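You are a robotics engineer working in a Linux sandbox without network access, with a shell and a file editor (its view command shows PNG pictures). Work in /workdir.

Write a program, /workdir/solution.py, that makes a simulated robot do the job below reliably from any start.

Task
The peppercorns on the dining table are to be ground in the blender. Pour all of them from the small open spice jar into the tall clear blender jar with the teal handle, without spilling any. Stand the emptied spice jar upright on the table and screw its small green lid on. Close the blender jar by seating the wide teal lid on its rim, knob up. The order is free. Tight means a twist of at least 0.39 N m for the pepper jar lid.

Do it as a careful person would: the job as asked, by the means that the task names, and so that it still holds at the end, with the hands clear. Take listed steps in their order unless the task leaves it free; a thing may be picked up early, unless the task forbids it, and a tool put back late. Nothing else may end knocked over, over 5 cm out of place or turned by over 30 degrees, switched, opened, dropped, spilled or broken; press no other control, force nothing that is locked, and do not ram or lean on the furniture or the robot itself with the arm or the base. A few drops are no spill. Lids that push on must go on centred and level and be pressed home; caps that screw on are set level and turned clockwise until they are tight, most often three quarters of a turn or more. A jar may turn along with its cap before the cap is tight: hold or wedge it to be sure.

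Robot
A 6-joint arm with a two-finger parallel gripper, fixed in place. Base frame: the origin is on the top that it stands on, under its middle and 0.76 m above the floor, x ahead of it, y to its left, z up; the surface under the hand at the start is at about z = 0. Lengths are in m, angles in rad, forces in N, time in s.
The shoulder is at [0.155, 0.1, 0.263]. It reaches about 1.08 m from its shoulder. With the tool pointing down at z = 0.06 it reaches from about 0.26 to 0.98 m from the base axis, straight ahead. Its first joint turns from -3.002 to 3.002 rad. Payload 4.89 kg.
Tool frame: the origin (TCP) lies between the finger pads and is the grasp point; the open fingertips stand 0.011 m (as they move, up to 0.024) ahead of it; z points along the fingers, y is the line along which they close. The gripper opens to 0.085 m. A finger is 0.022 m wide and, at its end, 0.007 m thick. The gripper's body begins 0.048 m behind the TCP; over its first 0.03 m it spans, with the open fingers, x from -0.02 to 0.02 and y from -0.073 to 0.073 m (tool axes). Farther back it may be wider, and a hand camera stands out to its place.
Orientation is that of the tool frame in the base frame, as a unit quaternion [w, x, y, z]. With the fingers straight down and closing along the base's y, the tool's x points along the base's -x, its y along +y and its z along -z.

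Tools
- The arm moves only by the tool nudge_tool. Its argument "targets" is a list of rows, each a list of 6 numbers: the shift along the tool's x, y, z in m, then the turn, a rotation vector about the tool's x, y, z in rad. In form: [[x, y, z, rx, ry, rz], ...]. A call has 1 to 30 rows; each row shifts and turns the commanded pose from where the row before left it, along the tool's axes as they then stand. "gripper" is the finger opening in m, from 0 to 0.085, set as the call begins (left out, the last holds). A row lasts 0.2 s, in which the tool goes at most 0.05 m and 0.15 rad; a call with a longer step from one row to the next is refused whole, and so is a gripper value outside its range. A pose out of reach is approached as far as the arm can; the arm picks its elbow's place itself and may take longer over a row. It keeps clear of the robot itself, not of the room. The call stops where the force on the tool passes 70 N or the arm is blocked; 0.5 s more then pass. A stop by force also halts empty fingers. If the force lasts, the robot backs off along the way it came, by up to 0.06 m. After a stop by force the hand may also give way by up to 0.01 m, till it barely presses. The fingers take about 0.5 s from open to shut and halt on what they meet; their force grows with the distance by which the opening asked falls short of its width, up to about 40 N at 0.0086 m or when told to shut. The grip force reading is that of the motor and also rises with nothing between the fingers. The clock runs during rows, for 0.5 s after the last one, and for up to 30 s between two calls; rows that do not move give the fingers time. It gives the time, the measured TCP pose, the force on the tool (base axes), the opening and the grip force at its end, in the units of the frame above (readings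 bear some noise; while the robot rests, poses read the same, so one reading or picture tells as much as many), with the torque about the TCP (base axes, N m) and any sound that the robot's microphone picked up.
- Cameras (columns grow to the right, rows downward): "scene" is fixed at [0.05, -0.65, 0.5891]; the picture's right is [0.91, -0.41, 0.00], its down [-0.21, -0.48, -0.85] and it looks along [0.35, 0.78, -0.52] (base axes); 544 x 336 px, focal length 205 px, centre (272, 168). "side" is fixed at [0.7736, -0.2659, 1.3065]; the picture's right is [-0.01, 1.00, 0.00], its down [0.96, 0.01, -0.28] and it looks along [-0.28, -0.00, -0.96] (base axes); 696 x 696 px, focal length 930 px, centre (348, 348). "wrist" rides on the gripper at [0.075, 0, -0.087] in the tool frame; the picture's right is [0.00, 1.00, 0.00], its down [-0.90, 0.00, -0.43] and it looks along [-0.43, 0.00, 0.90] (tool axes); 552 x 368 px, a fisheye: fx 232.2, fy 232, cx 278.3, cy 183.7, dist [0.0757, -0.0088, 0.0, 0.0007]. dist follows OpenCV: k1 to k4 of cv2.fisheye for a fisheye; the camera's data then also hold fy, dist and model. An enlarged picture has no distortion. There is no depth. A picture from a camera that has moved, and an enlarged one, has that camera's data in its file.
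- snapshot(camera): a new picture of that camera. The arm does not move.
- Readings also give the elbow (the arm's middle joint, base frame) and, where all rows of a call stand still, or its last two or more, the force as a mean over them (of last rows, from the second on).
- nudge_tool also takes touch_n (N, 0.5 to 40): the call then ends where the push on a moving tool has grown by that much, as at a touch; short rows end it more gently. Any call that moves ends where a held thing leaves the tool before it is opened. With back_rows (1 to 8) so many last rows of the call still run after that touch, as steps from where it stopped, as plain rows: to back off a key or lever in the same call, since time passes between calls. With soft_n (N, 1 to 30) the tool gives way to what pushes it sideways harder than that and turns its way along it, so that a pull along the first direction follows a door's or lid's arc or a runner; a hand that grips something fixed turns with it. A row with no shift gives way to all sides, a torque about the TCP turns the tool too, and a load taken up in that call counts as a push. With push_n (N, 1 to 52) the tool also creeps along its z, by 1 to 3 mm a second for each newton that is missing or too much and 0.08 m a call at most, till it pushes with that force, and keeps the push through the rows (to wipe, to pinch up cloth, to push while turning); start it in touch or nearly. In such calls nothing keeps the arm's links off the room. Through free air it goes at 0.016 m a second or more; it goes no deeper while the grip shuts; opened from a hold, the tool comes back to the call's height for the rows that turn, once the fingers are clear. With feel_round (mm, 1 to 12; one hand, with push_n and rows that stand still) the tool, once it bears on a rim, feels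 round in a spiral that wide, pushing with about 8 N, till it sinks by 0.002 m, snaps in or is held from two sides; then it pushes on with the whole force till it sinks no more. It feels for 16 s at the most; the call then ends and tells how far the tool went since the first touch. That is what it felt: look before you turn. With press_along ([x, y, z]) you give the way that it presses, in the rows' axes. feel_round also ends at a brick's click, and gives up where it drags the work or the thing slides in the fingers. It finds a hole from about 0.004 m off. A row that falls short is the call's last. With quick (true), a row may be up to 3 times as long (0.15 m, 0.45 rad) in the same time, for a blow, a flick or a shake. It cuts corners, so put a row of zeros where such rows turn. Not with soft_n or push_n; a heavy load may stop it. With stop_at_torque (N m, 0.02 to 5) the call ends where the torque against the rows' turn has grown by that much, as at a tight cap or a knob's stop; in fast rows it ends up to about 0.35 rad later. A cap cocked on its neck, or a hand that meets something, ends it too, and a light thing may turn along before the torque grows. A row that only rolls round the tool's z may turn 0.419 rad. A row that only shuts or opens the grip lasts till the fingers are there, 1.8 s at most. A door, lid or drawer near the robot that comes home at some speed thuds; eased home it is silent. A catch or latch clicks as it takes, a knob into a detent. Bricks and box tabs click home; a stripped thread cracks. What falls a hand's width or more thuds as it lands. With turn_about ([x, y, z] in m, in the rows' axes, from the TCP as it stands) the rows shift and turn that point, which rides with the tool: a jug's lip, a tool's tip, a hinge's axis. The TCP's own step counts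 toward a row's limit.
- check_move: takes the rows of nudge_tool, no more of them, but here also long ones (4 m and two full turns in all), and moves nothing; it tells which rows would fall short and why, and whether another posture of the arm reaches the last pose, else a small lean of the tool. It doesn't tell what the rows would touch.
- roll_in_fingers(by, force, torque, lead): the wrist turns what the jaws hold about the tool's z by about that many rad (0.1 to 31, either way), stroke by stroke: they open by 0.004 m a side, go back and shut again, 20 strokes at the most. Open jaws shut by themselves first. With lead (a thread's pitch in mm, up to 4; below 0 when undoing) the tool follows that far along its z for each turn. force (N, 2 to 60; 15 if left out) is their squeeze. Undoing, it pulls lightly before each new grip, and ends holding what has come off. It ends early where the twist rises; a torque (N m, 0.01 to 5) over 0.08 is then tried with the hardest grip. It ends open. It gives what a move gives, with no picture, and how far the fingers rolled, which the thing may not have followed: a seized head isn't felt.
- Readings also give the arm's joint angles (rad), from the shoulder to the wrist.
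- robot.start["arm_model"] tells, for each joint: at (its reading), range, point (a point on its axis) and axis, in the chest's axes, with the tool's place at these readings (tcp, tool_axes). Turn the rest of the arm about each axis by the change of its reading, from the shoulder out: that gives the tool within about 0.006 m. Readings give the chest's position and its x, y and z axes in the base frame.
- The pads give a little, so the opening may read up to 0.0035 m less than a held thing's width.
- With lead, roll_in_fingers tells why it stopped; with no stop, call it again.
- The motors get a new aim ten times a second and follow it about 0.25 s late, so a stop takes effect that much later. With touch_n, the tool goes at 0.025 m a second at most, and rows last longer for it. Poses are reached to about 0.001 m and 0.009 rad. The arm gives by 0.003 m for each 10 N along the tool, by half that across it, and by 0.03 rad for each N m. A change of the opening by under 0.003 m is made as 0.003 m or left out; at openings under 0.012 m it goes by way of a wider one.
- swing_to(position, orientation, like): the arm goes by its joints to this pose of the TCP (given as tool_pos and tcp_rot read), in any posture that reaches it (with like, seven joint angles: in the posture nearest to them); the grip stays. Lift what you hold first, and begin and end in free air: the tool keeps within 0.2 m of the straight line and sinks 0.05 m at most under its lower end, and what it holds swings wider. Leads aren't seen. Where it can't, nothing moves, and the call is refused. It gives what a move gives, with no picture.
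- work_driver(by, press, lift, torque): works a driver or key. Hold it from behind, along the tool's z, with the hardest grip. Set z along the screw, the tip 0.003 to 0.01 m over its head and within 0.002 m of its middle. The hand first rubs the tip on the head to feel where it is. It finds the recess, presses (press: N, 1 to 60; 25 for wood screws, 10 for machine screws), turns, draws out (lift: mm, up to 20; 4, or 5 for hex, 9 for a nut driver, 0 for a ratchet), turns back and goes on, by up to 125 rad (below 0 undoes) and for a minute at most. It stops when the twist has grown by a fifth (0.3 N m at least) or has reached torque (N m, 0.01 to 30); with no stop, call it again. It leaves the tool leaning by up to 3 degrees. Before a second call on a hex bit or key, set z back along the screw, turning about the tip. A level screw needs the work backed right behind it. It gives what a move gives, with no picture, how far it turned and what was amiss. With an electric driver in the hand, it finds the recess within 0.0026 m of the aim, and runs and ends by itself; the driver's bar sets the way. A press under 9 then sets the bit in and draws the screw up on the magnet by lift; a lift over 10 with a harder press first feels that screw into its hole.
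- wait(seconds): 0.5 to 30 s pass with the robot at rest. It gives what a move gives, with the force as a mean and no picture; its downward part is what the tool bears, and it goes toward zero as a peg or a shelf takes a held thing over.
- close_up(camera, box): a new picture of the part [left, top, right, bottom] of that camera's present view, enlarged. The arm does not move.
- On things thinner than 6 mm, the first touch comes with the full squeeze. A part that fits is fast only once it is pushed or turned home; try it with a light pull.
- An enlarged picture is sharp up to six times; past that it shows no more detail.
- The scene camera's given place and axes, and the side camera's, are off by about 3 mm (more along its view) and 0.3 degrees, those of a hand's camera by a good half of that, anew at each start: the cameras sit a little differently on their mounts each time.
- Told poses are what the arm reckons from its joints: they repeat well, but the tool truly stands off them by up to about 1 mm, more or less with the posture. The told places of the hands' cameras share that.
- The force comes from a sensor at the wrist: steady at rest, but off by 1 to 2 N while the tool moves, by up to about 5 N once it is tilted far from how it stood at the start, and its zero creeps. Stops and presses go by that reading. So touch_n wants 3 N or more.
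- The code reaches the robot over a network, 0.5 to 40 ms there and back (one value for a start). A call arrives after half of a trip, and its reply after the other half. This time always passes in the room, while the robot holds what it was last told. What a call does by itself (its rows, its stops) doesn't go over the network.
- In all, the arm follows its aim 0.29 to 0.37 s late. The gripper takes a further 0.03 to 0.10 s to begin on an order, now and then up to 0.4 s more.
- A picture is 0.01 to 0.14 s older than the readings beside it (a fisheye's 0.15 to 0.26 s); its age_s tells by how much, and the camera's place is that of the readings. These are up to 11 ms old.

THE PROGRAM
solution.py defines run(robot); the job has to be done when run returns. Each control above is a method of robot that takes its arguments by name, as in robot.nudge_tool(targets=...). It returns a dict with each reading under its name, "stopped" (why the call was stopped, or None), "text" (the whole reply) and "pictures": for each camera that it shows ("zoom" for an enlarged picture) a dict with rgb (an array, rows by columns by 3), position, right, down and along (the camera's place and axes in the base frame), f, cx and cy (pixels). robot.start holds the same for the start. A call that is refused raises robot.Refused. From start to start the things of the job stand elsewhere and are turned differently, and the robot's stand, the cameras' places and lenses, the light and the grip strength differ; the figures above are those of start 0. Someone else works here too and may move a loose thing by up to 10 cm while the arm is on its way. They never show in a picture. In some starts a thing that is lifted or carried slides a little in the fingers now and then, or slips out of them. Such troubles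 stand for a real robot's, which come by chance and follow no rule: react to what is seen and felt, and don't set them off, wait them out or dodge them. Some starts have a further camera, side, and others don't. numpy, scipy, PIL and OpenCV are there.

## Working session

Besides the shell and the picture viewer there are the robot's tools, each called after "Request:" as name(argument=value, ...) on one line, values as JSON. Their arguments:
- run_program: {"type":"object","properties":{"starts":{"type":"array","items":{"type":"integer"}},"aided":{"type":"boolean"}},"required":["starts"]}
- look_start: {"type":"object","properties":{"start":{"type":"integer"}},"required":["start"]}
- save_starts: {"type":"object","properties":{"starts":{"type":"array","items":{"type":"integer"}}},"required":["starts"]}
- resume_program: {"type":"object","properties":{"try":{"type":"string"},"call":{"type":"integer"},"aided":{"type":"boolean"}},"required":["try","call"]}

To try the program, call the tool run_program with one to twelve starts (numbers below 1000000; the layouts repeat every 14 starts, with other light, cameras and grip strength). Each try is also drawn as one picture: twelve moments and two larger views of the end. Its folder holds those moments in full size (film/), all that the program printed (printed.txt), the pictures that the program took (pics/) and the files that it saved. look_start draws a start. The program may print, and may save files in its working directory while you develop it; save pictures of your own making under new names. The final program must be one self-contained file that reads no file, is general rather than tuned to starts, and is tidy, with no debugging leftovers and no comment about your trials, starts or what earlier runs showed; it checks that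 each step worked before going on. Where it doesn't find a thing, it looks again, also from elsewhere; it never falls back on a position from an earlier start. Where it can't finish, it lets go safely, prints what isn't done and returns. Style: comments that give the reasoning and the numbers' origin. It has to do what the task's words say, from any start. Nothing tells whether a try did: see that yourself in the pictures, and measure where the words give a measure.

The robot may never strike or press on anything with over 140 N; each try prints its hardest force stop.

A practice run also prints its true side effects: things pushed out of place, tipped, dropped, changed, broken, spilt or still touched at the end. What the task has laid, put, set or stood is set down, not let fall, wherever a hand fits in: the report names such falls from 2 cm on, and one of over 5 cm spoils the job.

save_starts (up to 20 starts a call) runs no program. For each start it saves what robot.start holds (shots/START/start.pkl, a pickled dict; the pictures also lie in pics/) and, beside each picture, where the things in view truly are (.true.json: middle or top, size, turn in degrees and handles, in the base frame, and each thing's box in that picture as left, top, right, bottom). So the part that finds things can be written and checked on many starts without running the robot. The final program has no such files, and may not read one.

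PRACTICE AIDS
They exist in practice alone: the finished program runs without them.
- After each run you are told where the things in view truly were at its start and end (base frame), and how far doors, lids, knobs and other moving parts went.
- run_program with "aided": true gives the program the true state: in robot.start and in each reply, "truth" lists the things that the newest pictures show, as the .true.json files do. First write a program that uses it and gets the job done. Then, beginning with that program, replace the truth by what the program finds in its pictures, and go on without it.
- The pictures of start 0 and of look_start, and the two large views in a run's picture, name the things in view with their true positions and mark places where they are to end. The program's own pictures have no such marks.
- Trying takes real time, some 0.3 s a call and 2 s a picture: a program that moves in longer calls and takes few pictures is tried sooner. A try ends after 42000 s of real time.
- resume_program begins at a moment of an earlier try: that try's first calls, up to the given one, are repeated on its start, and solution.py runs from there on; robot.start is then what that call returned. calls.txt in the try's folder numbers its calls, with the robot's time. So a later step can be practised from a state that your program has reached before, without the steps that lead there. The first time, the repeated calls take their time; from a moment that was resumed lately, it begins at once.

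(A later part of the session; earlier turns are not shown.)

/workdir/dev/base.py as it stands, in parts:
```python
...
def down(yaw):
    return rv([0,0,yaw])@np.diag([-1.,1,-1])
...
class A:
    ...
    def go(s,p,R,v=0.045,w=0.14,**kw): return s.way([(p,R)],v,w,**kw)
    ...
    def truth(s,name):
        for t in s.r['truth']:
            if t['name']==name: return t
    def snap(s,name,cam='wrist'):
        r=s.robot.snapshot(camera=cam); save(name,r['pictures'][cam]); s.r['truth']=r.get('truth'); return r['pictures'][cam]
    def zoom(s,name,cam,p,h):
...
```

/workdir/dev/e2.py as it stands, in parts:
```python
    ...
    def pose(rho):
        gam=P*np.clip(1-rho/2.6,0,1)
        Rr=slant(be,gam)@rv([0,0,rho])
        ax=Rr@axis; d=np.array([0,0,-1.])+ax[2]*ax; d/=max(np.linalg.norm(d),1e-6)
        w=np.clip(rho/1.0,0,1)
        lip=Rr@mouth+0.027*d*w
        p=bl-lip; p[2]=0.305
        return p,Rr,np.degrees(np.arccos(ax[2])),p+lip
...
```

View /workdir/tmp/a.jpg

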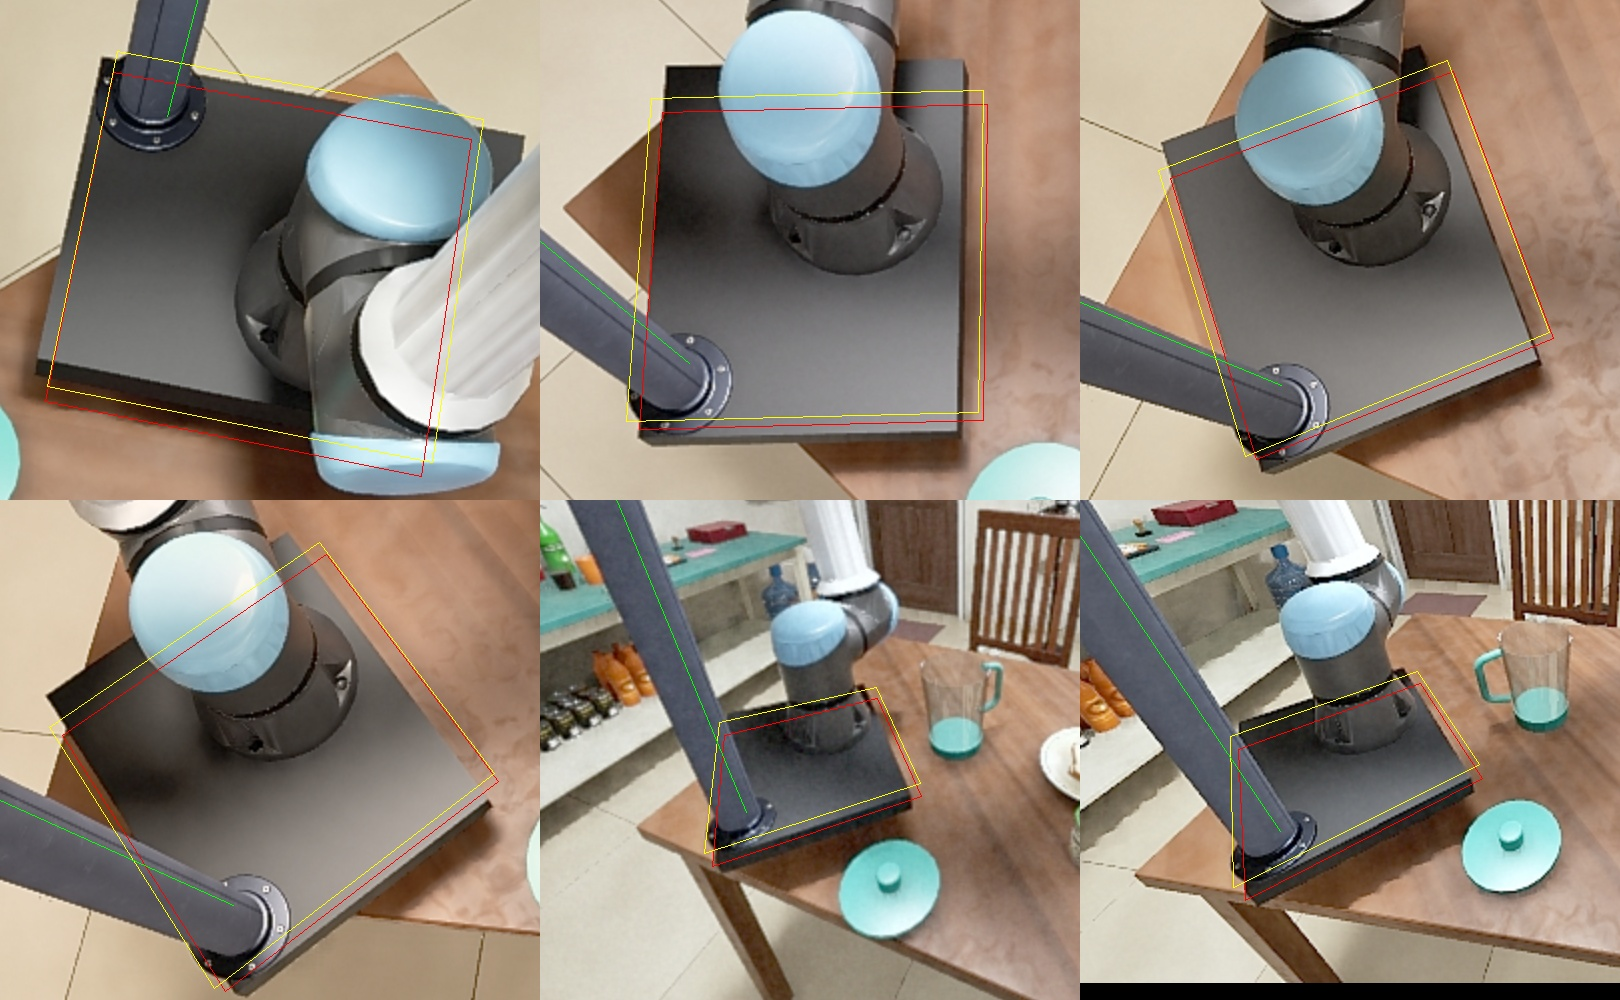

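```bash
cd /workdir && mkdir -p src && cat > src/a_geometry.py <<'EOF'
from collections import namedtuple

import cv2
import numpy as np
from scipy import ndimage
from scipy.spatial.transform import Rotation

UP = np.array([0.0, 0.0, 1.0])


class Trouble(Exception):
    """A step did not go as planned; the message says what was seen or felt."""


# ---------------------------------------------------------------- poses

Pose = namedtuple("Pose", "p R")  # of the TCP; with a leading axis, a whole path


def turn(vector):
    return Rotation.from_rotvec(vector).as_matrix()


def heading(azimuth):
    return np.array([np.cos(azimuth), np.sin(azimuth), 0.0])


def at_height(point, z):
    return np.array([point[0], point[1], z])


def apart(a, b):
    """Distance in plan."""
    return float(np.hypot(a[0] - b[0], a[1] - b[1]))


def pointing(azimuth, dip=np.pi / 2):
    """Tool axes with the fingers `dip` below level, closing level, and the camera on top."""
    z = np.cos(dip) * heading(azimuth) - np.sin(dip) * UP
    x = np.sin(dip) * heading(azimuth) + np.cos(dip) * UP
    return np.column_stack([x, np.cross(z, x), z])


def moved(pose, shift):
    return Pose(pose.p + shift, pose.R)


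def line(*poses):
    """The straight path through poses, in steps of 15 mm or 0.08 rad at most."""
    ps, Rs = [poses[0].p[None]], [poses[0].R[None]]
    for a, b in zip(poses, poses[1:]):
        rotation = Rotation.from_matrix(b.R @ a.R.T).as_rotvec()
        steps = int(max(np.linalg.norm(b.p - a.p) / 0.015, np.linalg.norm(rotation) / 0.08)) + 1
        t = np.arange(1, steps + 1)[:, None] / steps
        ps.append(a.p + t * (b.p - a.p))
        Rs.append(turn(t * rotation) @ a.R)
    return Pose(np.concatenate(ps), np.concatenate(Rs))


def joined(*paths):
    return Pose(np.concatenate([path.p for path in paths]), np.concatenate([path.R for path in paths]))


# ---------------------------------------------------------------- the arm

class Kinematics:
    """Closed-form model of the arm, in the elbow-up posture in which it starts.

    Joints 2, 3 and 4 have parallel axes, so the arm is a planar chain that stands a fixed
    distance to the left of joint 1. The lengths come from robot.start["arm_model"].
    """

    def __init__(self, start):
        model = start["arm_model"]
        real = [0, 1, 3, 4, 5, 6]  # the model's third entry is a dummy
        points = np.array(model["point"])[real] + start["chest position"]
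        axes = np.array(model["axis"])[real]
        self.base, left = points[0], axes[1]
        self.left_of = (points - self.base) @ left
        flat = points - np.outer(self.left_of, left)
        self.upper, self.fore = np.linalg.norm(np.diff(flat[1:4], axis=0), axis=1)
        self.link = (points[4] - points[5]) @ axes[4]
        wrist = points[4] - self.link * axes[4]
        self.hand = np.linalg.norm(np.array(model["tcp"]) + start["chest position"] - wrist)
        self.limits = np.array(model["range"])[real] + [0.08, -0.08]
        self.limits[2, 0] = 0.3  # a straight elbow and a wrist in line with it are singular
        self.limits[4] = 0.45, np.pi - 0.45

    @staticmethod
    def _frame(q1):
        zero = np.zeros_like(q1)
        return np.stack([np.cos(q1), np.sin(q1), zero], -1), np.stack([-np.sin(q1), np.cos(q1), zero], -1)

    def joints(self, pose):
        """Joint angles for a pose or a path; NaN where it is out of reach or range."""
        x, z = pose.R[..., 0], pose.R[..., 2]
        wrist = pose.p - self.hand * z - self.base
        with np.errstate(invalid="ignore"):
            q1 = np.arctan2(wrist[..., 1], wrist[..., 0])
            q1 = q1 - np.arcsin(self.left_of[4] / np.hypot(wrist[..., 0], wrist[..., 1]))
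            ahead, left = self._frame(q1)
            q5 = np.arccos(np.sum(z * left, -1))
            lean = np.arctan2(-z[..., 2], np.sum(z * ahead, -1))
            link = np.sin(lean)[..., None] * ahead + np.cos(lean)[..., None] * UP
            u, h = np.sum((wrist - self.link * link) * ahead, -1), (wrist - self.link * link)[..., 2]
            q3 = np.arccos((u * u + h * h - self.upper ** 2 - self.fore ** 2) / (2 * self.upper * self.fore))
            q2 = np.arctan2(u, h) - np.arctan2(self.fore * np.sin(q3), self.upper + self.fore * np.cos(q3))
            middle = self.limits[3].mean()
            q4 = (q2 + q3 + np.pi / 2 - lean - middle + np.pi) % (2 * np.pi) + middle - np.pi
            q6 = np.arctan2(np.sum(x * np.cross(link, z), -1), -np.sum(x * link, -1))
            q = np.stack([q1, q2, q3, q4, q5, q6], -1)
            good = np.all((q >= self.limits[:, 0]) & (q <= self.limits[:, 1]), -1)
        return np.where(good[..., None], q, np.nan)

    def chain(self, q):
        """The corners of the arm from the shoulder to the wrist, and the tool's pose."""
        ahead, left = self._frame(q[..., 0])

        def along(angle):
            return np.sin(angle)[..., None] * ahead + np.cos(angle)[..., None] * UP

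        lean = q[..., 1] + q[..., 2] - q[..., 3] + np.pi / 2
        link = along(lean)
        shoulder = self.base + self.left_of[1] * left
        upper_end = shoulder + self.upper * along(q[..., 1])
        elbow = upper_end + (self.left_of[2] - self.left_of[1]) * left
        fore_end = elbow + self.fore * along(q[..., 1] + q[..., 2])
        bend = fore_end + (self.left_of[4] - self.left_of[2]) * left
        wrist = bend + self.link * link
        z = np.sin(q[..., 4:5]) * along(lean + np.pi / 2) + np.cos(q[..., 4:5]) * left
        x = -np.cos(q[..., 5:6]) * link + np.sin(q[..., 5:6]) * np.cross(link, z)
        tool = Pose(wrist + self.hand * z, np.stack([x, np.cross(z, x), z], -1))
        return np.stack([shoulder, upper_end, elbow, fore_end, bend, wrist], -2), tool

    def sweep(self, a, b):
        """The path from pose a to pose b that is straight in the joints: it passes no joint's end."""
        qa, qb = self.joints(a), self.joints(b)
        if np.isnan(qa + qb).any():
            return line(a, b)
        steps = int(np.max(np.abs(qb - qa) / [0.025, 0.03, 0.04, 0.07, 0.07, 0.08])) + 1
        return self.chain(qa + np.linspace(0, 1, steps + 1)[:, None] * (qb - qa))[1]
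EOF
cat > src/b_vision.py <<'EOF'


# ---------------------------------------------------------------- pictures

class Picture:
    """A picture with its camera: a pinhole, or OpenCV's fisheye for the wrist's full view."""

    def __init__(self, data):
        self.rgb = np.asarray(data["rgb"], np.float32)
        self.position = np.asarray(data["position"], float)
        self.axes = np.array([data["right"], data["down"], data["along"]], float)
        self.focal = np.array([data["f"], data.get("fy", data["f"])], float)
        self.middle = np.array([data["cx"], data["cy"]], float)
        self.dist = np.asarray(data["dist"], float) if data.get("model") == "fisheye" else None
        self.size = np.array(self.rgb.shape[1::-1])

    def project(self, points):
        """Pixel coordinates, measured from the picture's corner."""
        d = (points - self.position) @ self.axes.T
        if self.dist is None:
            return self.middle + self.focal * d[..., :2] / np.maximum(d[..., 2:], 1e-3)
        off = np.maximum(np.linalg.norm(d[..., :2], axis=-1, keepdims=True), 1e-9)
        angle = np.arctan2(off, d[..., 2:])
        bent = angle * (1 + sum(k * angle ** (2 * i + 2) for i, k in enumerate(self.dist)))
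        return self.middle + self.focal * bent * d[..., :2] / off

    def shows(self, pixels, margin=1):
        return np.all((pixels >= margin) & (pixels <= self.size - margin), -1)

    @staticmethod
    def sample(image, pixels):
        return ndimage.map_coordinates(image, [pixels[..., 1] - 0.5, pixels[..., 0] - 0.5], order=1, mode="nearest")

    def tint(self, colour):
        """How green, or teal, each pixel is: about -0.25 on wood, 0 on grey and over 0.2 on the colour.

        Ratios of the channels leave out the shading; the 30 added keeps black fingers grey.
        """
        r, g, b = cv2.split(cv2.GaussianBlur(self.rgb, (0, 0), 0.7))
        tint = (g - r) / (g + r + 30)
        if colour == "green":
            return np.minimum(tint, (g - b) / (g + b + 30))
        return np.minimum(tint, 1.5 * (b - r) / (b + r + 30))


def circle(radius, z, count=90):
    angle = np.arange(count) * 2 * np.pi / count
    return np.column_stack([radius * np.cos(angle), radius * np.sin(angle), np.full(count, z)])


Fit = namedtuple("Fit", "point R share")


def fit_outline(picture, shape, point, R=np.eye(3), shifts=np.eye(3)[:2], tilts=(), reach=0.012):
    """Fits the outline of a round thing's coloured part to the edges in a picture.

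    `point` is the middle of the thing's foot and R its axes. The fit may move it along `shifts` and
    turn it, about the coloured part, round `tilts`. Edges are sought up to `reach` from the outline.
    The result's share is the part of the outline that lies on an edge.
    """
    tint = picture.tint(shape.colour)
    rings = np.array([circle(r, z) for r, z in shape.outline])
    pivot = rings.mean(axis=(0, 1))
    model = (rings - pivot).reshape(-1, 3)
    tangent = np.cross(UP, model)
    centre, share = point + R @ pivot, 0.0
    for narrowing in (1, 1, 0.5, 0.25, 0, 0):
        points = centre + model @ R.T
        pixels = picture.project(points)
        hull = cv2.convexHull(pixels.astype(np.float32), returnPoints=False)[:, 0]
        points, pixels = points[hull], pixels[hull]
        along = picture.project(points + 1e-3 * tangent[hull] @ R.T) - pixels
        normal = along[:, ::-1] * [1, -1] / np.maximum(np.linalg.norm(along, axis=1, keepdims=True), 1e-9)
        normal *= np.sign(np.sum(normal * (pixels - pixels.mean(0)), axis=1, keepdims=True))
        scale = picture.focal[0] / np.linalg.norm(centre - picture.position)  # pixels a metre
        span = max(narrowing * reach * scale, 4)
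        offsets = np.arange(-span - 3, span + 3.1, 0.5)
        values = picture.sample(tint, pixels[:, None] + offsets[:, None] * normal[:, None])
        fall = -ndimage.gaussian_filter1d(values, 2, axis=1, order=1, mode="nearest")
        best = 6 + np.argmax(fall[:, 6:-6] * (1 - 0.5 * (offsets[6:-6] / span) ** 2), axis=1)
        window = best[:, None] + np.arange(-6, 7)
        weight = np.maximum(np.take_along_axis(fall, window, 1), 0)
        step = weight.sum(1)
        error = (weight ** 2 * offsets[window]).sum(1) / np.maximum((weight ** 2).sum(1), 1e-12)
        seen = (step > 0.08) & picture.shows(pixels, 3)
        if seen.sum() < 20:
            return Fit(point, R, 0.0)
        motions = [np.broadcast_to(s, points.shape) for s in shifts] + [np.cross(t, points - centre) for t in tilts]
        J = np.column_stack([np.sum((picture.project(points + 1e-4 * m) - pixels) * normal, 1) for m in motions]) / 1e-4
        change = np.zeros(len(motions))
        for width in np.geomspace(span, max(span / 6, 0.8), 6):
            w = seen / (1 + ((error - J @ change) / width) ** 2) ** 2
            change = np.linalg.solve((J.T * w) @ J + np.eye(len(motions)), (J.T * w) @ error)
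        centre = centre + change[:len(shifts)] @ np.array(shifts)
        if len(tilts):
            R = turn(change[len(shifts):] @ np.array(tilts)) @ R
        share = float(np.mean(seen & (np.abs(error - J @ change) < max(1.2, 0.0007 * scale))))
    return Fit(centre - R @ pivot, R, share)
EOF
cat > dev/test_kin.py <<'EOF'
import pickle,sys
exec(open('src/a_geometry.py').read())
for s in range(14):
    d=pickle.load(open(f'shots/{s}/start.pkl','rb')); k=Kinematics(d)
    w,x,y,z=d['tcp_rot']; P=Pose(np.array(d['tool_pos']),Rotation.from_quat([x,y,z,w]).as_matrix())
    q=k.joints(P); print(np.round(q-np.array(d['joint angles'])[[0,1,3,4,5,6]],3), np.abs(k.chain(q)[1].p-P.p).max().round(6),np.abs(k.chain(q)[1].R-P.R).max().round(6))
print(vars(k))
print(k.joints(Pose(np.array([0.432,-0.3448,0.058]),pointing(np.arctan2(.342,.06-.431)-.5,np.radians(30)))),[-1.086, 0.916, 0.0, 1.365, 1.243, 1.429, 0.086])
EOF
python3 dev/test_kin.py | tail -6
cat > dev/e5.py <<'EOF'
def run(robot):
    a=A(robot); a.pics=robot.start['pictures']
    def T(n): return a.truth(n)
    def still(): a.r=robot.wait(seconds=0.5)
    a.go([0.40,-0.24,0.5],down(-0.8)); still(); a.snap('survey'); tr={t['name']:t for t in a.r['truth']}
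    a.snap('scene','scene'); tr.update({t['name']:t for t in a.r['truth']})
    bl=np.array(tr['blender jar rim']['top']); jar=np.array(tr['pepper jar']['centre']); lid=np.array(tr['blender lid']['centre'])
    a.zoom('sv_jar','wrist',jar+[0,0,0.03],0.08); a.zoom('sv_lid','wrist',lid,0.11); a.zoom('sv_bl','wrist',bl*[1,1,0],0.1); a.zoom('sc_bl','scene',bl*[1,1,0],0.09)
    a.go([0.52,-0.47,0.28],down(-0.8)); still(); a.snap('capview'); tr.update({t['name']:t for t in a.r['truth']})
    cap=np.array(tr['pepper jar lid']['centre'])
    for nm,p,zs in (('cap',cap,(0.15,0.15,0.13)),('jar',jar,(0.14,0.14,0.2))):
        for i,(yaw,off) in enumerate(((-2.3,0.07),(0.8,0.07),(-0.8,0.0))):
            R=down(yaw); 
            if i==1: a.go(a.p+[0,0,0.03],down(-0.8))
            a.go(np.array([p[0],p[1],zs[i]])-off*R[:,0],R); still(); a.zoom(f'{nm}_{i}','wrist',[p[0],p[1],0.008 if nm=='cap' else 0.083],0.048)
        a.go(a.p+[0,0,0.05],down(-0.8))
    a.go([0.45,-0.3,0.33],down(-0.8))
    for i,d in enumerate((0.28,0.2,0.12,0.05)):
        u=np.array([0.35,-0.94,0]); R=down(1.92)
        R=down(np.arctan2(-u[1],-u[0]))
        p=bl*[1,1,0]+u*(d-0.075)+[0,0,0.3]
        if np.hypot(p[0]-0.06,p[1])<0.33: p[0]=0.06+np.sqrt(max(0.33**2-p[1]**2,0))
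        if i==0: a.go(p,down(0.5))
        a.go(p,down(1.5)); still(); a.zoom(f'bl_{i}','wrist',bl*[1,1,0],0.09)
        if i==0: a.snap('blview'); a.zoom('lid_0','wrist',lid,0.1)
    tr.update({t['name']:t for t in a.r['truth']})
    pickle.dump(tr,open('truth.pkl','wb'))
EOF
cat dev/base.py dev/e5.py > solution.py
```

```text
       [-1.57806   ,  1.87477   ],
       [ 0.3       ,  2.78234   ],
       [-1.07192   ,  4.68475   ],
       [ 0.45      ,  2.69159265],
       [-2.97433   ,  2.97433   ]])}
[-1.08427652  0.91889124  1.3617776   1.23908863  1.43197473  0.08075529] [-1.086, 0.916, 0.0, 1.365, 1.243, 1.429, 0.086]
```

Request:
run_program(starts=[1,3,4,5,6,7,8,9,10,11,12,13], aided=true)

```text
start 1: the program ran to its end; ended at 53 s after 49 calls; force stops 0; side effects: none; picture: runs/007_start1/film.png
truly, at the start (base frame, m): pepper jar middle [0.409, -0.437, 0.049], turned 135.0 degrees; blender jar middle [0.408, -0.051, 0.095], turned -7.0 degrees; dining table top [0.304, -0.332, 0.0], turned 135.0 degrees; blender lid middle [0.279, -0.357, 0.022], turned -175.0 degrees; blender jar rim top [0.383, -0.047, 0.19], turned -7.0 degrees
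truly, at the end (base frame, m): pepper jar middle [0.409, -0.437, 0.049], turned 135.0 degrees; blender jar middle [0.408, -0.051, 0.095], turned -7.0 degrees; dining table top [0.304, -0.332, 0.0], turned 135.0 degrees; blender lid middle [0.279, -0.357, 0.022], turned -175.0 degrees; blender jar rim top [0.383, -0.047, 0.19], turned -7.0 degrees
20.5 aim [ 0.481 -0.509  0.13 ] err mm [ 0.  -0.5 -0.6] rot [ 0.001 -0.003  0.003] F [0.3, 1.1, -0.1] T [-0.17, 0.04, 0.01] w 0.0852 q [-1.086, 0.599, 0.0, 1.642, 2.241, 1.569, -0.29] None
t=22.6 aim [ 0.481  -0.5094  0.1795] err mm [ 0.   0.2 -0.2] rot [ 0.006 -0.    -0.003] F [-0.1, 0.3, -0.2] T [-0.05, 0.0, 0.0] w 0.0852 q [-1.086, 0.531, 0.0, 1.597, 2.124, 1.566, -0.283] None
t=25.5 aim [ 0.3624 -0.4892  0.14  ] err mm [ 0.1 -0.2 -0.1] rot [-0.002 -0.001 -0.001] F [0.2, 0.2, -0.3] T [-0.01, 0.02, 0.01] w 0.0852 q [-1.253, 0.422, 0.0, 1.906, 2.328, 1.571, 1.047] None
t=29.4 aim [ 0.3626 -0.4894  0.1699] err mm [ 0.  -0.1 -0.2] rot [ 0.    -0.004  0.001] F [0.6, 0.0, 0.4] T [-0.02, 0.08, -0.01] w 0.0852 q [-1.255, 0.372, 0.0, 1.881, 2.257, 1.566, -0.456] None
t=32.5 aim [ 0.4578 -0.3868  0.14  ] err mm [-0.1 -0.4 -0.8] rot [-0.004  0.005 -0.001] F [0.1, -0.5, -0.1] T [0.05, 0.01, 0.0] w 0.0852 q [-1.012, 0.386, 0.0, 1.963, 2.351, 1.578, -1.812] None
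t=36.6 aim [ 0.409 -0.437  0.2  ] err mm [-0.4 -0.4  0.7] rot [-0.002 -0.006  0.001] F [0.2, 0.5, 0.1] T [-0.09, 0.05, -0.01] w 0.0852 q [-1.141, 0.293, 0.0, 1.897, 2.194, 1.567, -0.342] None
t=38.8 aim [ 0.4088 -0.4373  0.2505] err mm [0.  0.1 0.2] rot [0.003 0.003 0.005] F [-0.2, 0.8, -0.1] T [-0.12, -0.03, -0.02] w 0.0852 q [-1.138, 0.232, 0.0, 1.824, 2.053, 1.573, -0.342] None
t=40.3 aim [ 0.45 -0.3   0.33] err mm [ 0.4  0.4 -0.4] rot [-0.003 -0.003 -0.003] F [1.0, 0.3, -0.4] T [-0.04, 0.13, 0.0] w 0.0852 q [-0.93, -0.003, 0.0, 1.878, 1.878, 1.569, -0.127] None
t=43.0 aim [ 0.4547 -0.2397  0.3   ] err mm [-0.3 -0.1  0.3] rot [ 0.    -0.002 -0.003] F [0.1, -0.1, 0.0] T [-0.02, 0.0, 0.0] w 0.0852 q [-0.841, -0.052, 0.0, 2.004, 1.95, 1.569, -1.34] None
t=45.2 aim [ 0.4547 -0.2397  0.3   ] err mm [-0.2 -0.5  0.1] rot [0.001 0.001 0.001] F [0.0, 0.0, -0.1] T [-0.01, -0.01, -0.01] w 0.0852 q [-0.841, -0.051, 0.0, 2.0, 1.946, 1.571, -2.344] None
t=47.4 aim [ 0.4268 -0.1645  0.3   ] err mm [ 0.  -0.1  0.1] rot [ 0.     0.    -0.001] F [-0.4, 0.0, 0.4] T [-0.01, -0.08, 0.0] w 0.0852 q [-0.761, -0.209, 0.0, 2.136, 1.927, 1.571, -2.26] None
t=49.5 aim [ 0.3987 -0.0893  0.3   ] err mm [-0.5  0.3  0.4] rot [0.    0.    0.001] F [1.0, -0.2, 0.0] T [0.01, 0.12, 0.0] w 0.0852 q [-0.651, -0.363, 0.0, 2.239, 1.876, 1.571, -2.15] None
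t=51.7 aim [ 0.3892 -0.0235  0.3   ] err mm [-0.1  0.   0.1] rot [-0.001  0.001  0.001] F [0.1, 0.3, 0.3] T [-0.04, 0.01, 0.0] w 0.0852 q [-0.489, -0.424, 0.0, 2.274, 1.85, 1.571, -1.99] None

start 3: the program ran to its end; ended at 53 s after 49 calls; force stops 0; side effects: none; picture: runs/007_start3/film.png
truly, at the start (base frame, m): pepper jar middle [0.419, -0.433, 0.049], turned 176.0 degrees; blender jar middle [0.399, -0.076, 0.095], turned 91.0 degrees; dining table top [0.339, -0.297, 0.0], turned 135.0 degrees; blender lid middle [0.203, -0.309, 0.022], turned 36.0 degrees; blender jar rim top [0.4, -0.101, 0.19], turned 91.0 degrees
truly, at the end (base frame, m): pepper jar middle [0.419, -0.433, 0.049], turned 176.0 degrees; blender jar middle [0.399, -0.076, 0.095], turned 91.0 degrees; dining table top [0.339, -0.297, 0.0], turned 135.0 degrees; blender lid middle [0.203, -0.309, 0.022], turned 36.0 degrees; blender jar rim top [0.4, -0.101, 0.19], turned 91.0 degrees; slice of bread middle [0.589, -0.301, 0.022]; slice of bread middle [0.589, -0.302, 0.01]; melamine plate middle [0.588, -0.303, 0.012], turned 135.0 degrees
rr mm [-1.  -0.4 -0.8] rot [ 0.004 -0.002 -0.001] F [-0.7, -0.1, 0.1] T [0.03, -0.08, -0.04] w 0.0852 q [-1.012, 0.592, 0.0, 1.651, 2.241, 1.569, -0.211] None
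t=23.0 aim [ 0.5153 -0.4741  0.1794] err mm [ 0.1 -0.1  0.6] rot [ 0.002 -0.001  0.001] F [-0.3, 0.2, 0.2] T [-0.03, -0.04, -0.01] w 0.0852 q [-1.012, 0.524, 0.0, 1.611, 2.131, 1.569, -0.213] None
t=25.9 aim [ 0.3724 -0.4852  0.14  ] err mm [0.5 0.1 0.9] rot [ 0.     0.004 -0.006] F [-0.4, -0.3, -1.0] T [0.05, -0.05, 0.0] w 0.0852 q [-1.23, 0.424, 0.0, 1.895, 2.32, 1.574, 1.073] None
t=29.8 aim [ 0.373  -0.4851  0.1708] err mm [-0.3  0.6 -0.8] rot [-0.003 -0.001 -0.001] F [-0.3, 0.4, -0.3] T [-0.08, -0.02, -0.04] w 0.0852 q [-1.232, 0.374, 0.0, 1.878, 2.257, 1.571, -0.431] None
t=32.9 aim [ 0.4678 -0.3828  0.14  ] err mm [ 0.  -0.2 -0.4] rot [-0.003  0.003 -0.005] F [-0.6, -0.6, 0.2] T [0.08, -0.07, -0.01] w 0.0852 q [-0.993, 0.393, 0.0, 1.951, 2.346, 1.576, -1.787] None
t=37.1 aim [ 0.419 -0.433  0.2  ] err mm [ 0.4 -0.1  0.1] rot [ 0.002 -0.01   0.005] F [-0.7, 0.1, -0.8] T [-0.02, -0.1, -0.04] w 0.0852 q [-1.122, 0.3, 0.0, 1.888, 2.192, 1.562, -0.328] None
t=39.2 aim [ 0.4194 -0.4331  0.25  ] err mm [-0.2 -0.7 -0.1] rot [ 0.002  0.006 -0.001] F [-0.3, -0.3, -1.2] T [0.02, -0.02, -0.03] w 0.0852 q [-1.119, 0.241, 0.0, 1.817, 2.054, 1.573, -0.318] None
t=40.7 aim [ 0.45 -0.3   0.33] err mm [ 0.3  0.2 -0.4] rot [0.001 0.002 0.001] F [0.3, 0.5, 0.3] T [-0.07, 0.06, -0.03] w 0.0852 q [-0.93, -0.002, 0.0, 1.873, 1.871, 1.574, -0.129] None
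t=43.4 aim [ 0.4718 -0.2937  0.3   ] err mm [-0.4 -0.1 -0.3] rot [-0.    -0.006  0.001] F [-0.4, -0.1, 0.6] T [0.0, -0.04, -0.03] w 0.0852 q [-0.892, 0.052, 0.0, 1.901, 1.957, 1.566, -1.393] None
t=45.7 aim [ 0.4718 -0.2937  0.3   ] err mm [-0.4 -0.3 -0.4] rot [0.001 0.001 0.001] F [-0.3, -0.1, -0.2] T [0.01, -0.05, -0.02] w 0.0852 q [-0.888, 0.056, 0.0, 1.894, 1.948, 1.571, -2.389] None
t=47.9 aim [ 0.4438 -0.2185  0.3   ] err mm [0.  0.5 0.2] rot [-0.003  0.    -0.001] F [-0.2, -0.9, -0.1] T [0.14, -0.02, -0.02] w 0.0852 q [-0.824, -0.105, 0.0, 2.049, 1.946, 1.573, -2.323] None
t=50.0 aim [ 0.4158 -0.1433  0.3   ] err mm [-0.8 -0.2 -0.1] rot [-0.003  0.    -0.001] F [-0.6, -0.4, -0.5] T [0.07, -0.08, -0.02] w 0.0852 q [-0.74, -0.265, 0.0, 2.178, 1.916, 1.573, -2.239] None
t=52.2 aim [ 0.3913 -0.0775  0.3   ] err mm [-0.2  0.  -0.3] rot [-0.004 -0.001 -0.001] F [-0.2, 0.2, -0.5] T [-0.03, -0.01, -0.02] w 0.0852 q [-0.634, -0.393, 0.0, 2.26, 1.869, 1.574, -2.131] None

start 4: the program ran to its end; ended at 53 s after 49 calls; force stops 0; side effects: none; picture: runs/007_start4/film.png
truly, at the start (base frame, m): pepper jar middle [0.426, -0.371, 0.049], turned -174.0 degrees; blender jar middle [0.418, -0.007, 0.095], turned -141.0 degrees; dining table top [0.339, -0.297, 0.0], turned 135.0 degrees; blender lid middle [0.219, -0.229, 0.022], turned 49.0 degrees; blender jar rim top [0.438, 0.009, 0.19], turned -141.0 degrees
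truly, at the end (base frame, m): pepper jar middle [0.426, -0.371, 0.049], turned -174.0 degrees; blender jar middle [0.418, -0.007, 0.095], turned -141.0 degrees; dining table top [0.339, -0.297, 0.0], turned 135.0 degrees; blender lid middle [0.219, -0.229, 0.022], turned 49.0 degrees; blender jar rim top [0.438, 0.009, 0.19], turned -141.0 degrees; slice of bread middle [0.573, -0.19, 0.022]; slice of bread middle [0.573, -0.19, 0.01]; melamine plate middle [0.573, -0.191, 0.012], turned 135.0 degrees
1.0 aim [ 0.516 -0.474  0.13 ] err mm [-0.3 -0.5  0. ] rot [-0.004 -0.    -0.006] F [0.1, 0.3, -0.8] T [-0.03, 0.02, 0.0] w 0.0853 q [-1.011, 0.592, 0.0, 1.653, 2.246, 1.571, -0.206] None
t=23.1 aim [ 0.5159 -0.4743  0.1801] err mm [0.1 0.  1. ] rot [ 0.001 -0.003 -0.001] F [0.5, 0.1, -0.6] T [0.0, 0.07, -0.03] w 0.0853 q [-1.012, 0.524, 0.0, 1.607, 2.129, 1.567, -0.209] None
t=26.0 aim [ 0.3794 -0.4232  0.14  ] err mm [-0.7  0.1  0.1] rot [-0.001 -0.003 -0.001] F [0.3, 0.0, -1.0] T [0.02, 0.04, 0.0] w 0.0853 q [-1.182, 0.335, 0.0, 2.039, 2.375, 1.569, 1.121] None
t=29.9 aim [ 0.3787 -0.4231  0.17  ] err mm [ 0.6  0.4 -0.3] rot [0.    0.006 0.003] F [0.8, -0.4, -0.6] T [0.08, 0.12, -0.02] w 0.0853 q [-1.178, 0.284, 0.0, 2.007, 2.288, 1.576, -0.38] None
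t=33.0 aim [ 0.4748 -0.3208  0.14  ] err mm [ 0.4 -0.1  0. ] rot [ 0.002  0.001 -0.001] F [-0.7, 0.0, -0.3] T [-0.01, -0.12, -0.01] w 0.0853 q [-0.916, 0.328, 0.0, 2.051, 2.375, 1.569, -1.716] None
t=37.1 aim [ 0.426 -0.371  0.2  ] err mm [ 0.1 -0.2 -0.3] rot [-0.002  0.001 -0.001] F [-0.4, 0.1, -0.3] T [0.0, -0.05, 0.0] w 0.0853 q [-1.051, 0.216, 0.0, 2.002, 2.218, 1.573, -0.25] None
t=39.3 aim [ 0.4262 -0.3711  0.2498] err mm [-0.1 -0.1  0.5] rot [-0.002  0.001  0.001] F [0.2, 0.5, 0.0] T [-0.04, 0.03, -0.02] w 0.0853 q [-1.051, 0.145, 0.0, 1.936, 2.082, 1.573, -0.253] None
t=40.6 aim [ 0.45 -0.3   0.33] err mm [-0.3  0.2  0.3] rot [-0.001 -0.002  0.003] F [0.6, -0.6, -0.8] T [0.1, 0.05, -0.01] w 0.0853 q [-0.932, -0.005, 0.0, 1.876, 1.873, 1.569, -0.134] None
t=43.3 aim [ 0.5098 -0.1837  0.3   ] err mm [ 0.9 -0.7  0.8] rot [ 0.001  0.002 -0.003] F [0.1, -0.4, -0.6] T [0.06, 0.01, 0.01] w 0.0853 q [-0.667, 0.01, 0.0, 1.939, 1.948, 1.573, -1.164] None
t=45.5 aim [ 0.5098 -0.1837  0.3   ] err mm [ 0.3 -0.4  0. ] rot [ 0.003 -0.003 -0.001] F [0.2, -0.2, 0.2] T [0.03, 0.04, 0.0] w 0.0853 q [-0.67, 0.009, 0.0, 1.944, 1.953, 1.567, -2.169] None
t=47.8 aim [ 0.4818 -0.1085  0.3   ] err mm [-1.1 -0.1 -0.3] rot [-0.004 -0.004 -0.003] F [-0.2, -0.1, 0.6] T [0.03, -0.04, 0.0] w 0.0853 q [-0.565, -0.126, 0.0, 2.07, 1.951, 1.571, -2.065] None
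t=50.0 aim [ 0.4537 -0.0333  0.3   ] err mm [-0.5 -0.3 -0.2] rot [-0.004  0.004  0.006] F [-0.3, 0.2, -0.1] T [0.01, -0.04, 0.0] w 0.0853 q [-0.428, -0.227, 0.0, 2.15, 1.922, 1.578, -1.934] None
t=52.1 aim [0.4293 0.0325 0.3   ] err mm [0.5 0.6 0.7] rot [-0.004 -0.004 -0.003] F [0.2, -0.9, 0.4] T [0.15, 0.02, 0.0] w 0.0853 q [-0.278, -0.302, 0.0, 2.201, 1.906, 1.573, -1.777] None

start 5: the program ran to its end; ended at 53 s after 49 calls; force stops 0; side effects: none; picture: runs/007_start5/film.png
truly, at the start (base frame, m): pepper jar middle [0.453, -0.375, 0.049], turned 88.0 degrees; blender jar middle [0.409, -0.004, 0.095], turned 160.0 degrees; dining table top [0.304, -0.332, 0.0], turned 135.0 degrees; blender lid middle [0.222, -0.274, 0.022], turned 137.0 degrees; blender jar rim top [0.433, -0.013, 0.19], turned 160.0 degrees
truly, at the end (base frame, m): pepper jar middle [0.453, -0.375, 0.049], turned 88.0 degrees; blender jar middle [0.409, -0.004, 0.095], turned 160.0 degrees; dining table top [0.304, -0.332, 0.0], turned 135.0 degrees; blender lid middle [0.222, -0.274, 0.022], turned 137.0 degrees; blender jar rim top [0.433, -0.013, 0.19], turned 160.0 degrees
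8 aim [ 0.481 -0.509  0.13 ] err mm [-0.2  1.  -0.1] rot [ 0.001 -0.003  0.001] F [0.4, 0.0, 0.0] T [0.0, 0.05, 0.0] w 0.0853 q [-1.084, 0.595, 0.0, 1.646, 2.241, 1.569, -0.284] None
t=22.9 aim [ 0.4809 -0.5079  0.1799] err mm [-0.2 -0.4  0.5] rot [-0.002  0.005 -0.006] F [0.2, -0.3, -0.3] T [0.05, 0.02, -0.01] w 0.0853 q [-1.082, 0.527, 0.0, 1.6, 2.128, 1.576, -0.276] None
t=25.8 aim [ 0.4064 -0.4272  0.14  ] err mm [ 0.5 -0.  -0.2] rot [-0.002 -0.001  0.003] F [0.6, -0.3, -0.2] T [0.05, 0.07, 0.01] w 0.0853 q [-1.134, 0.375, 0.0, 1.979, 2.356, 1.571, 1.162] None
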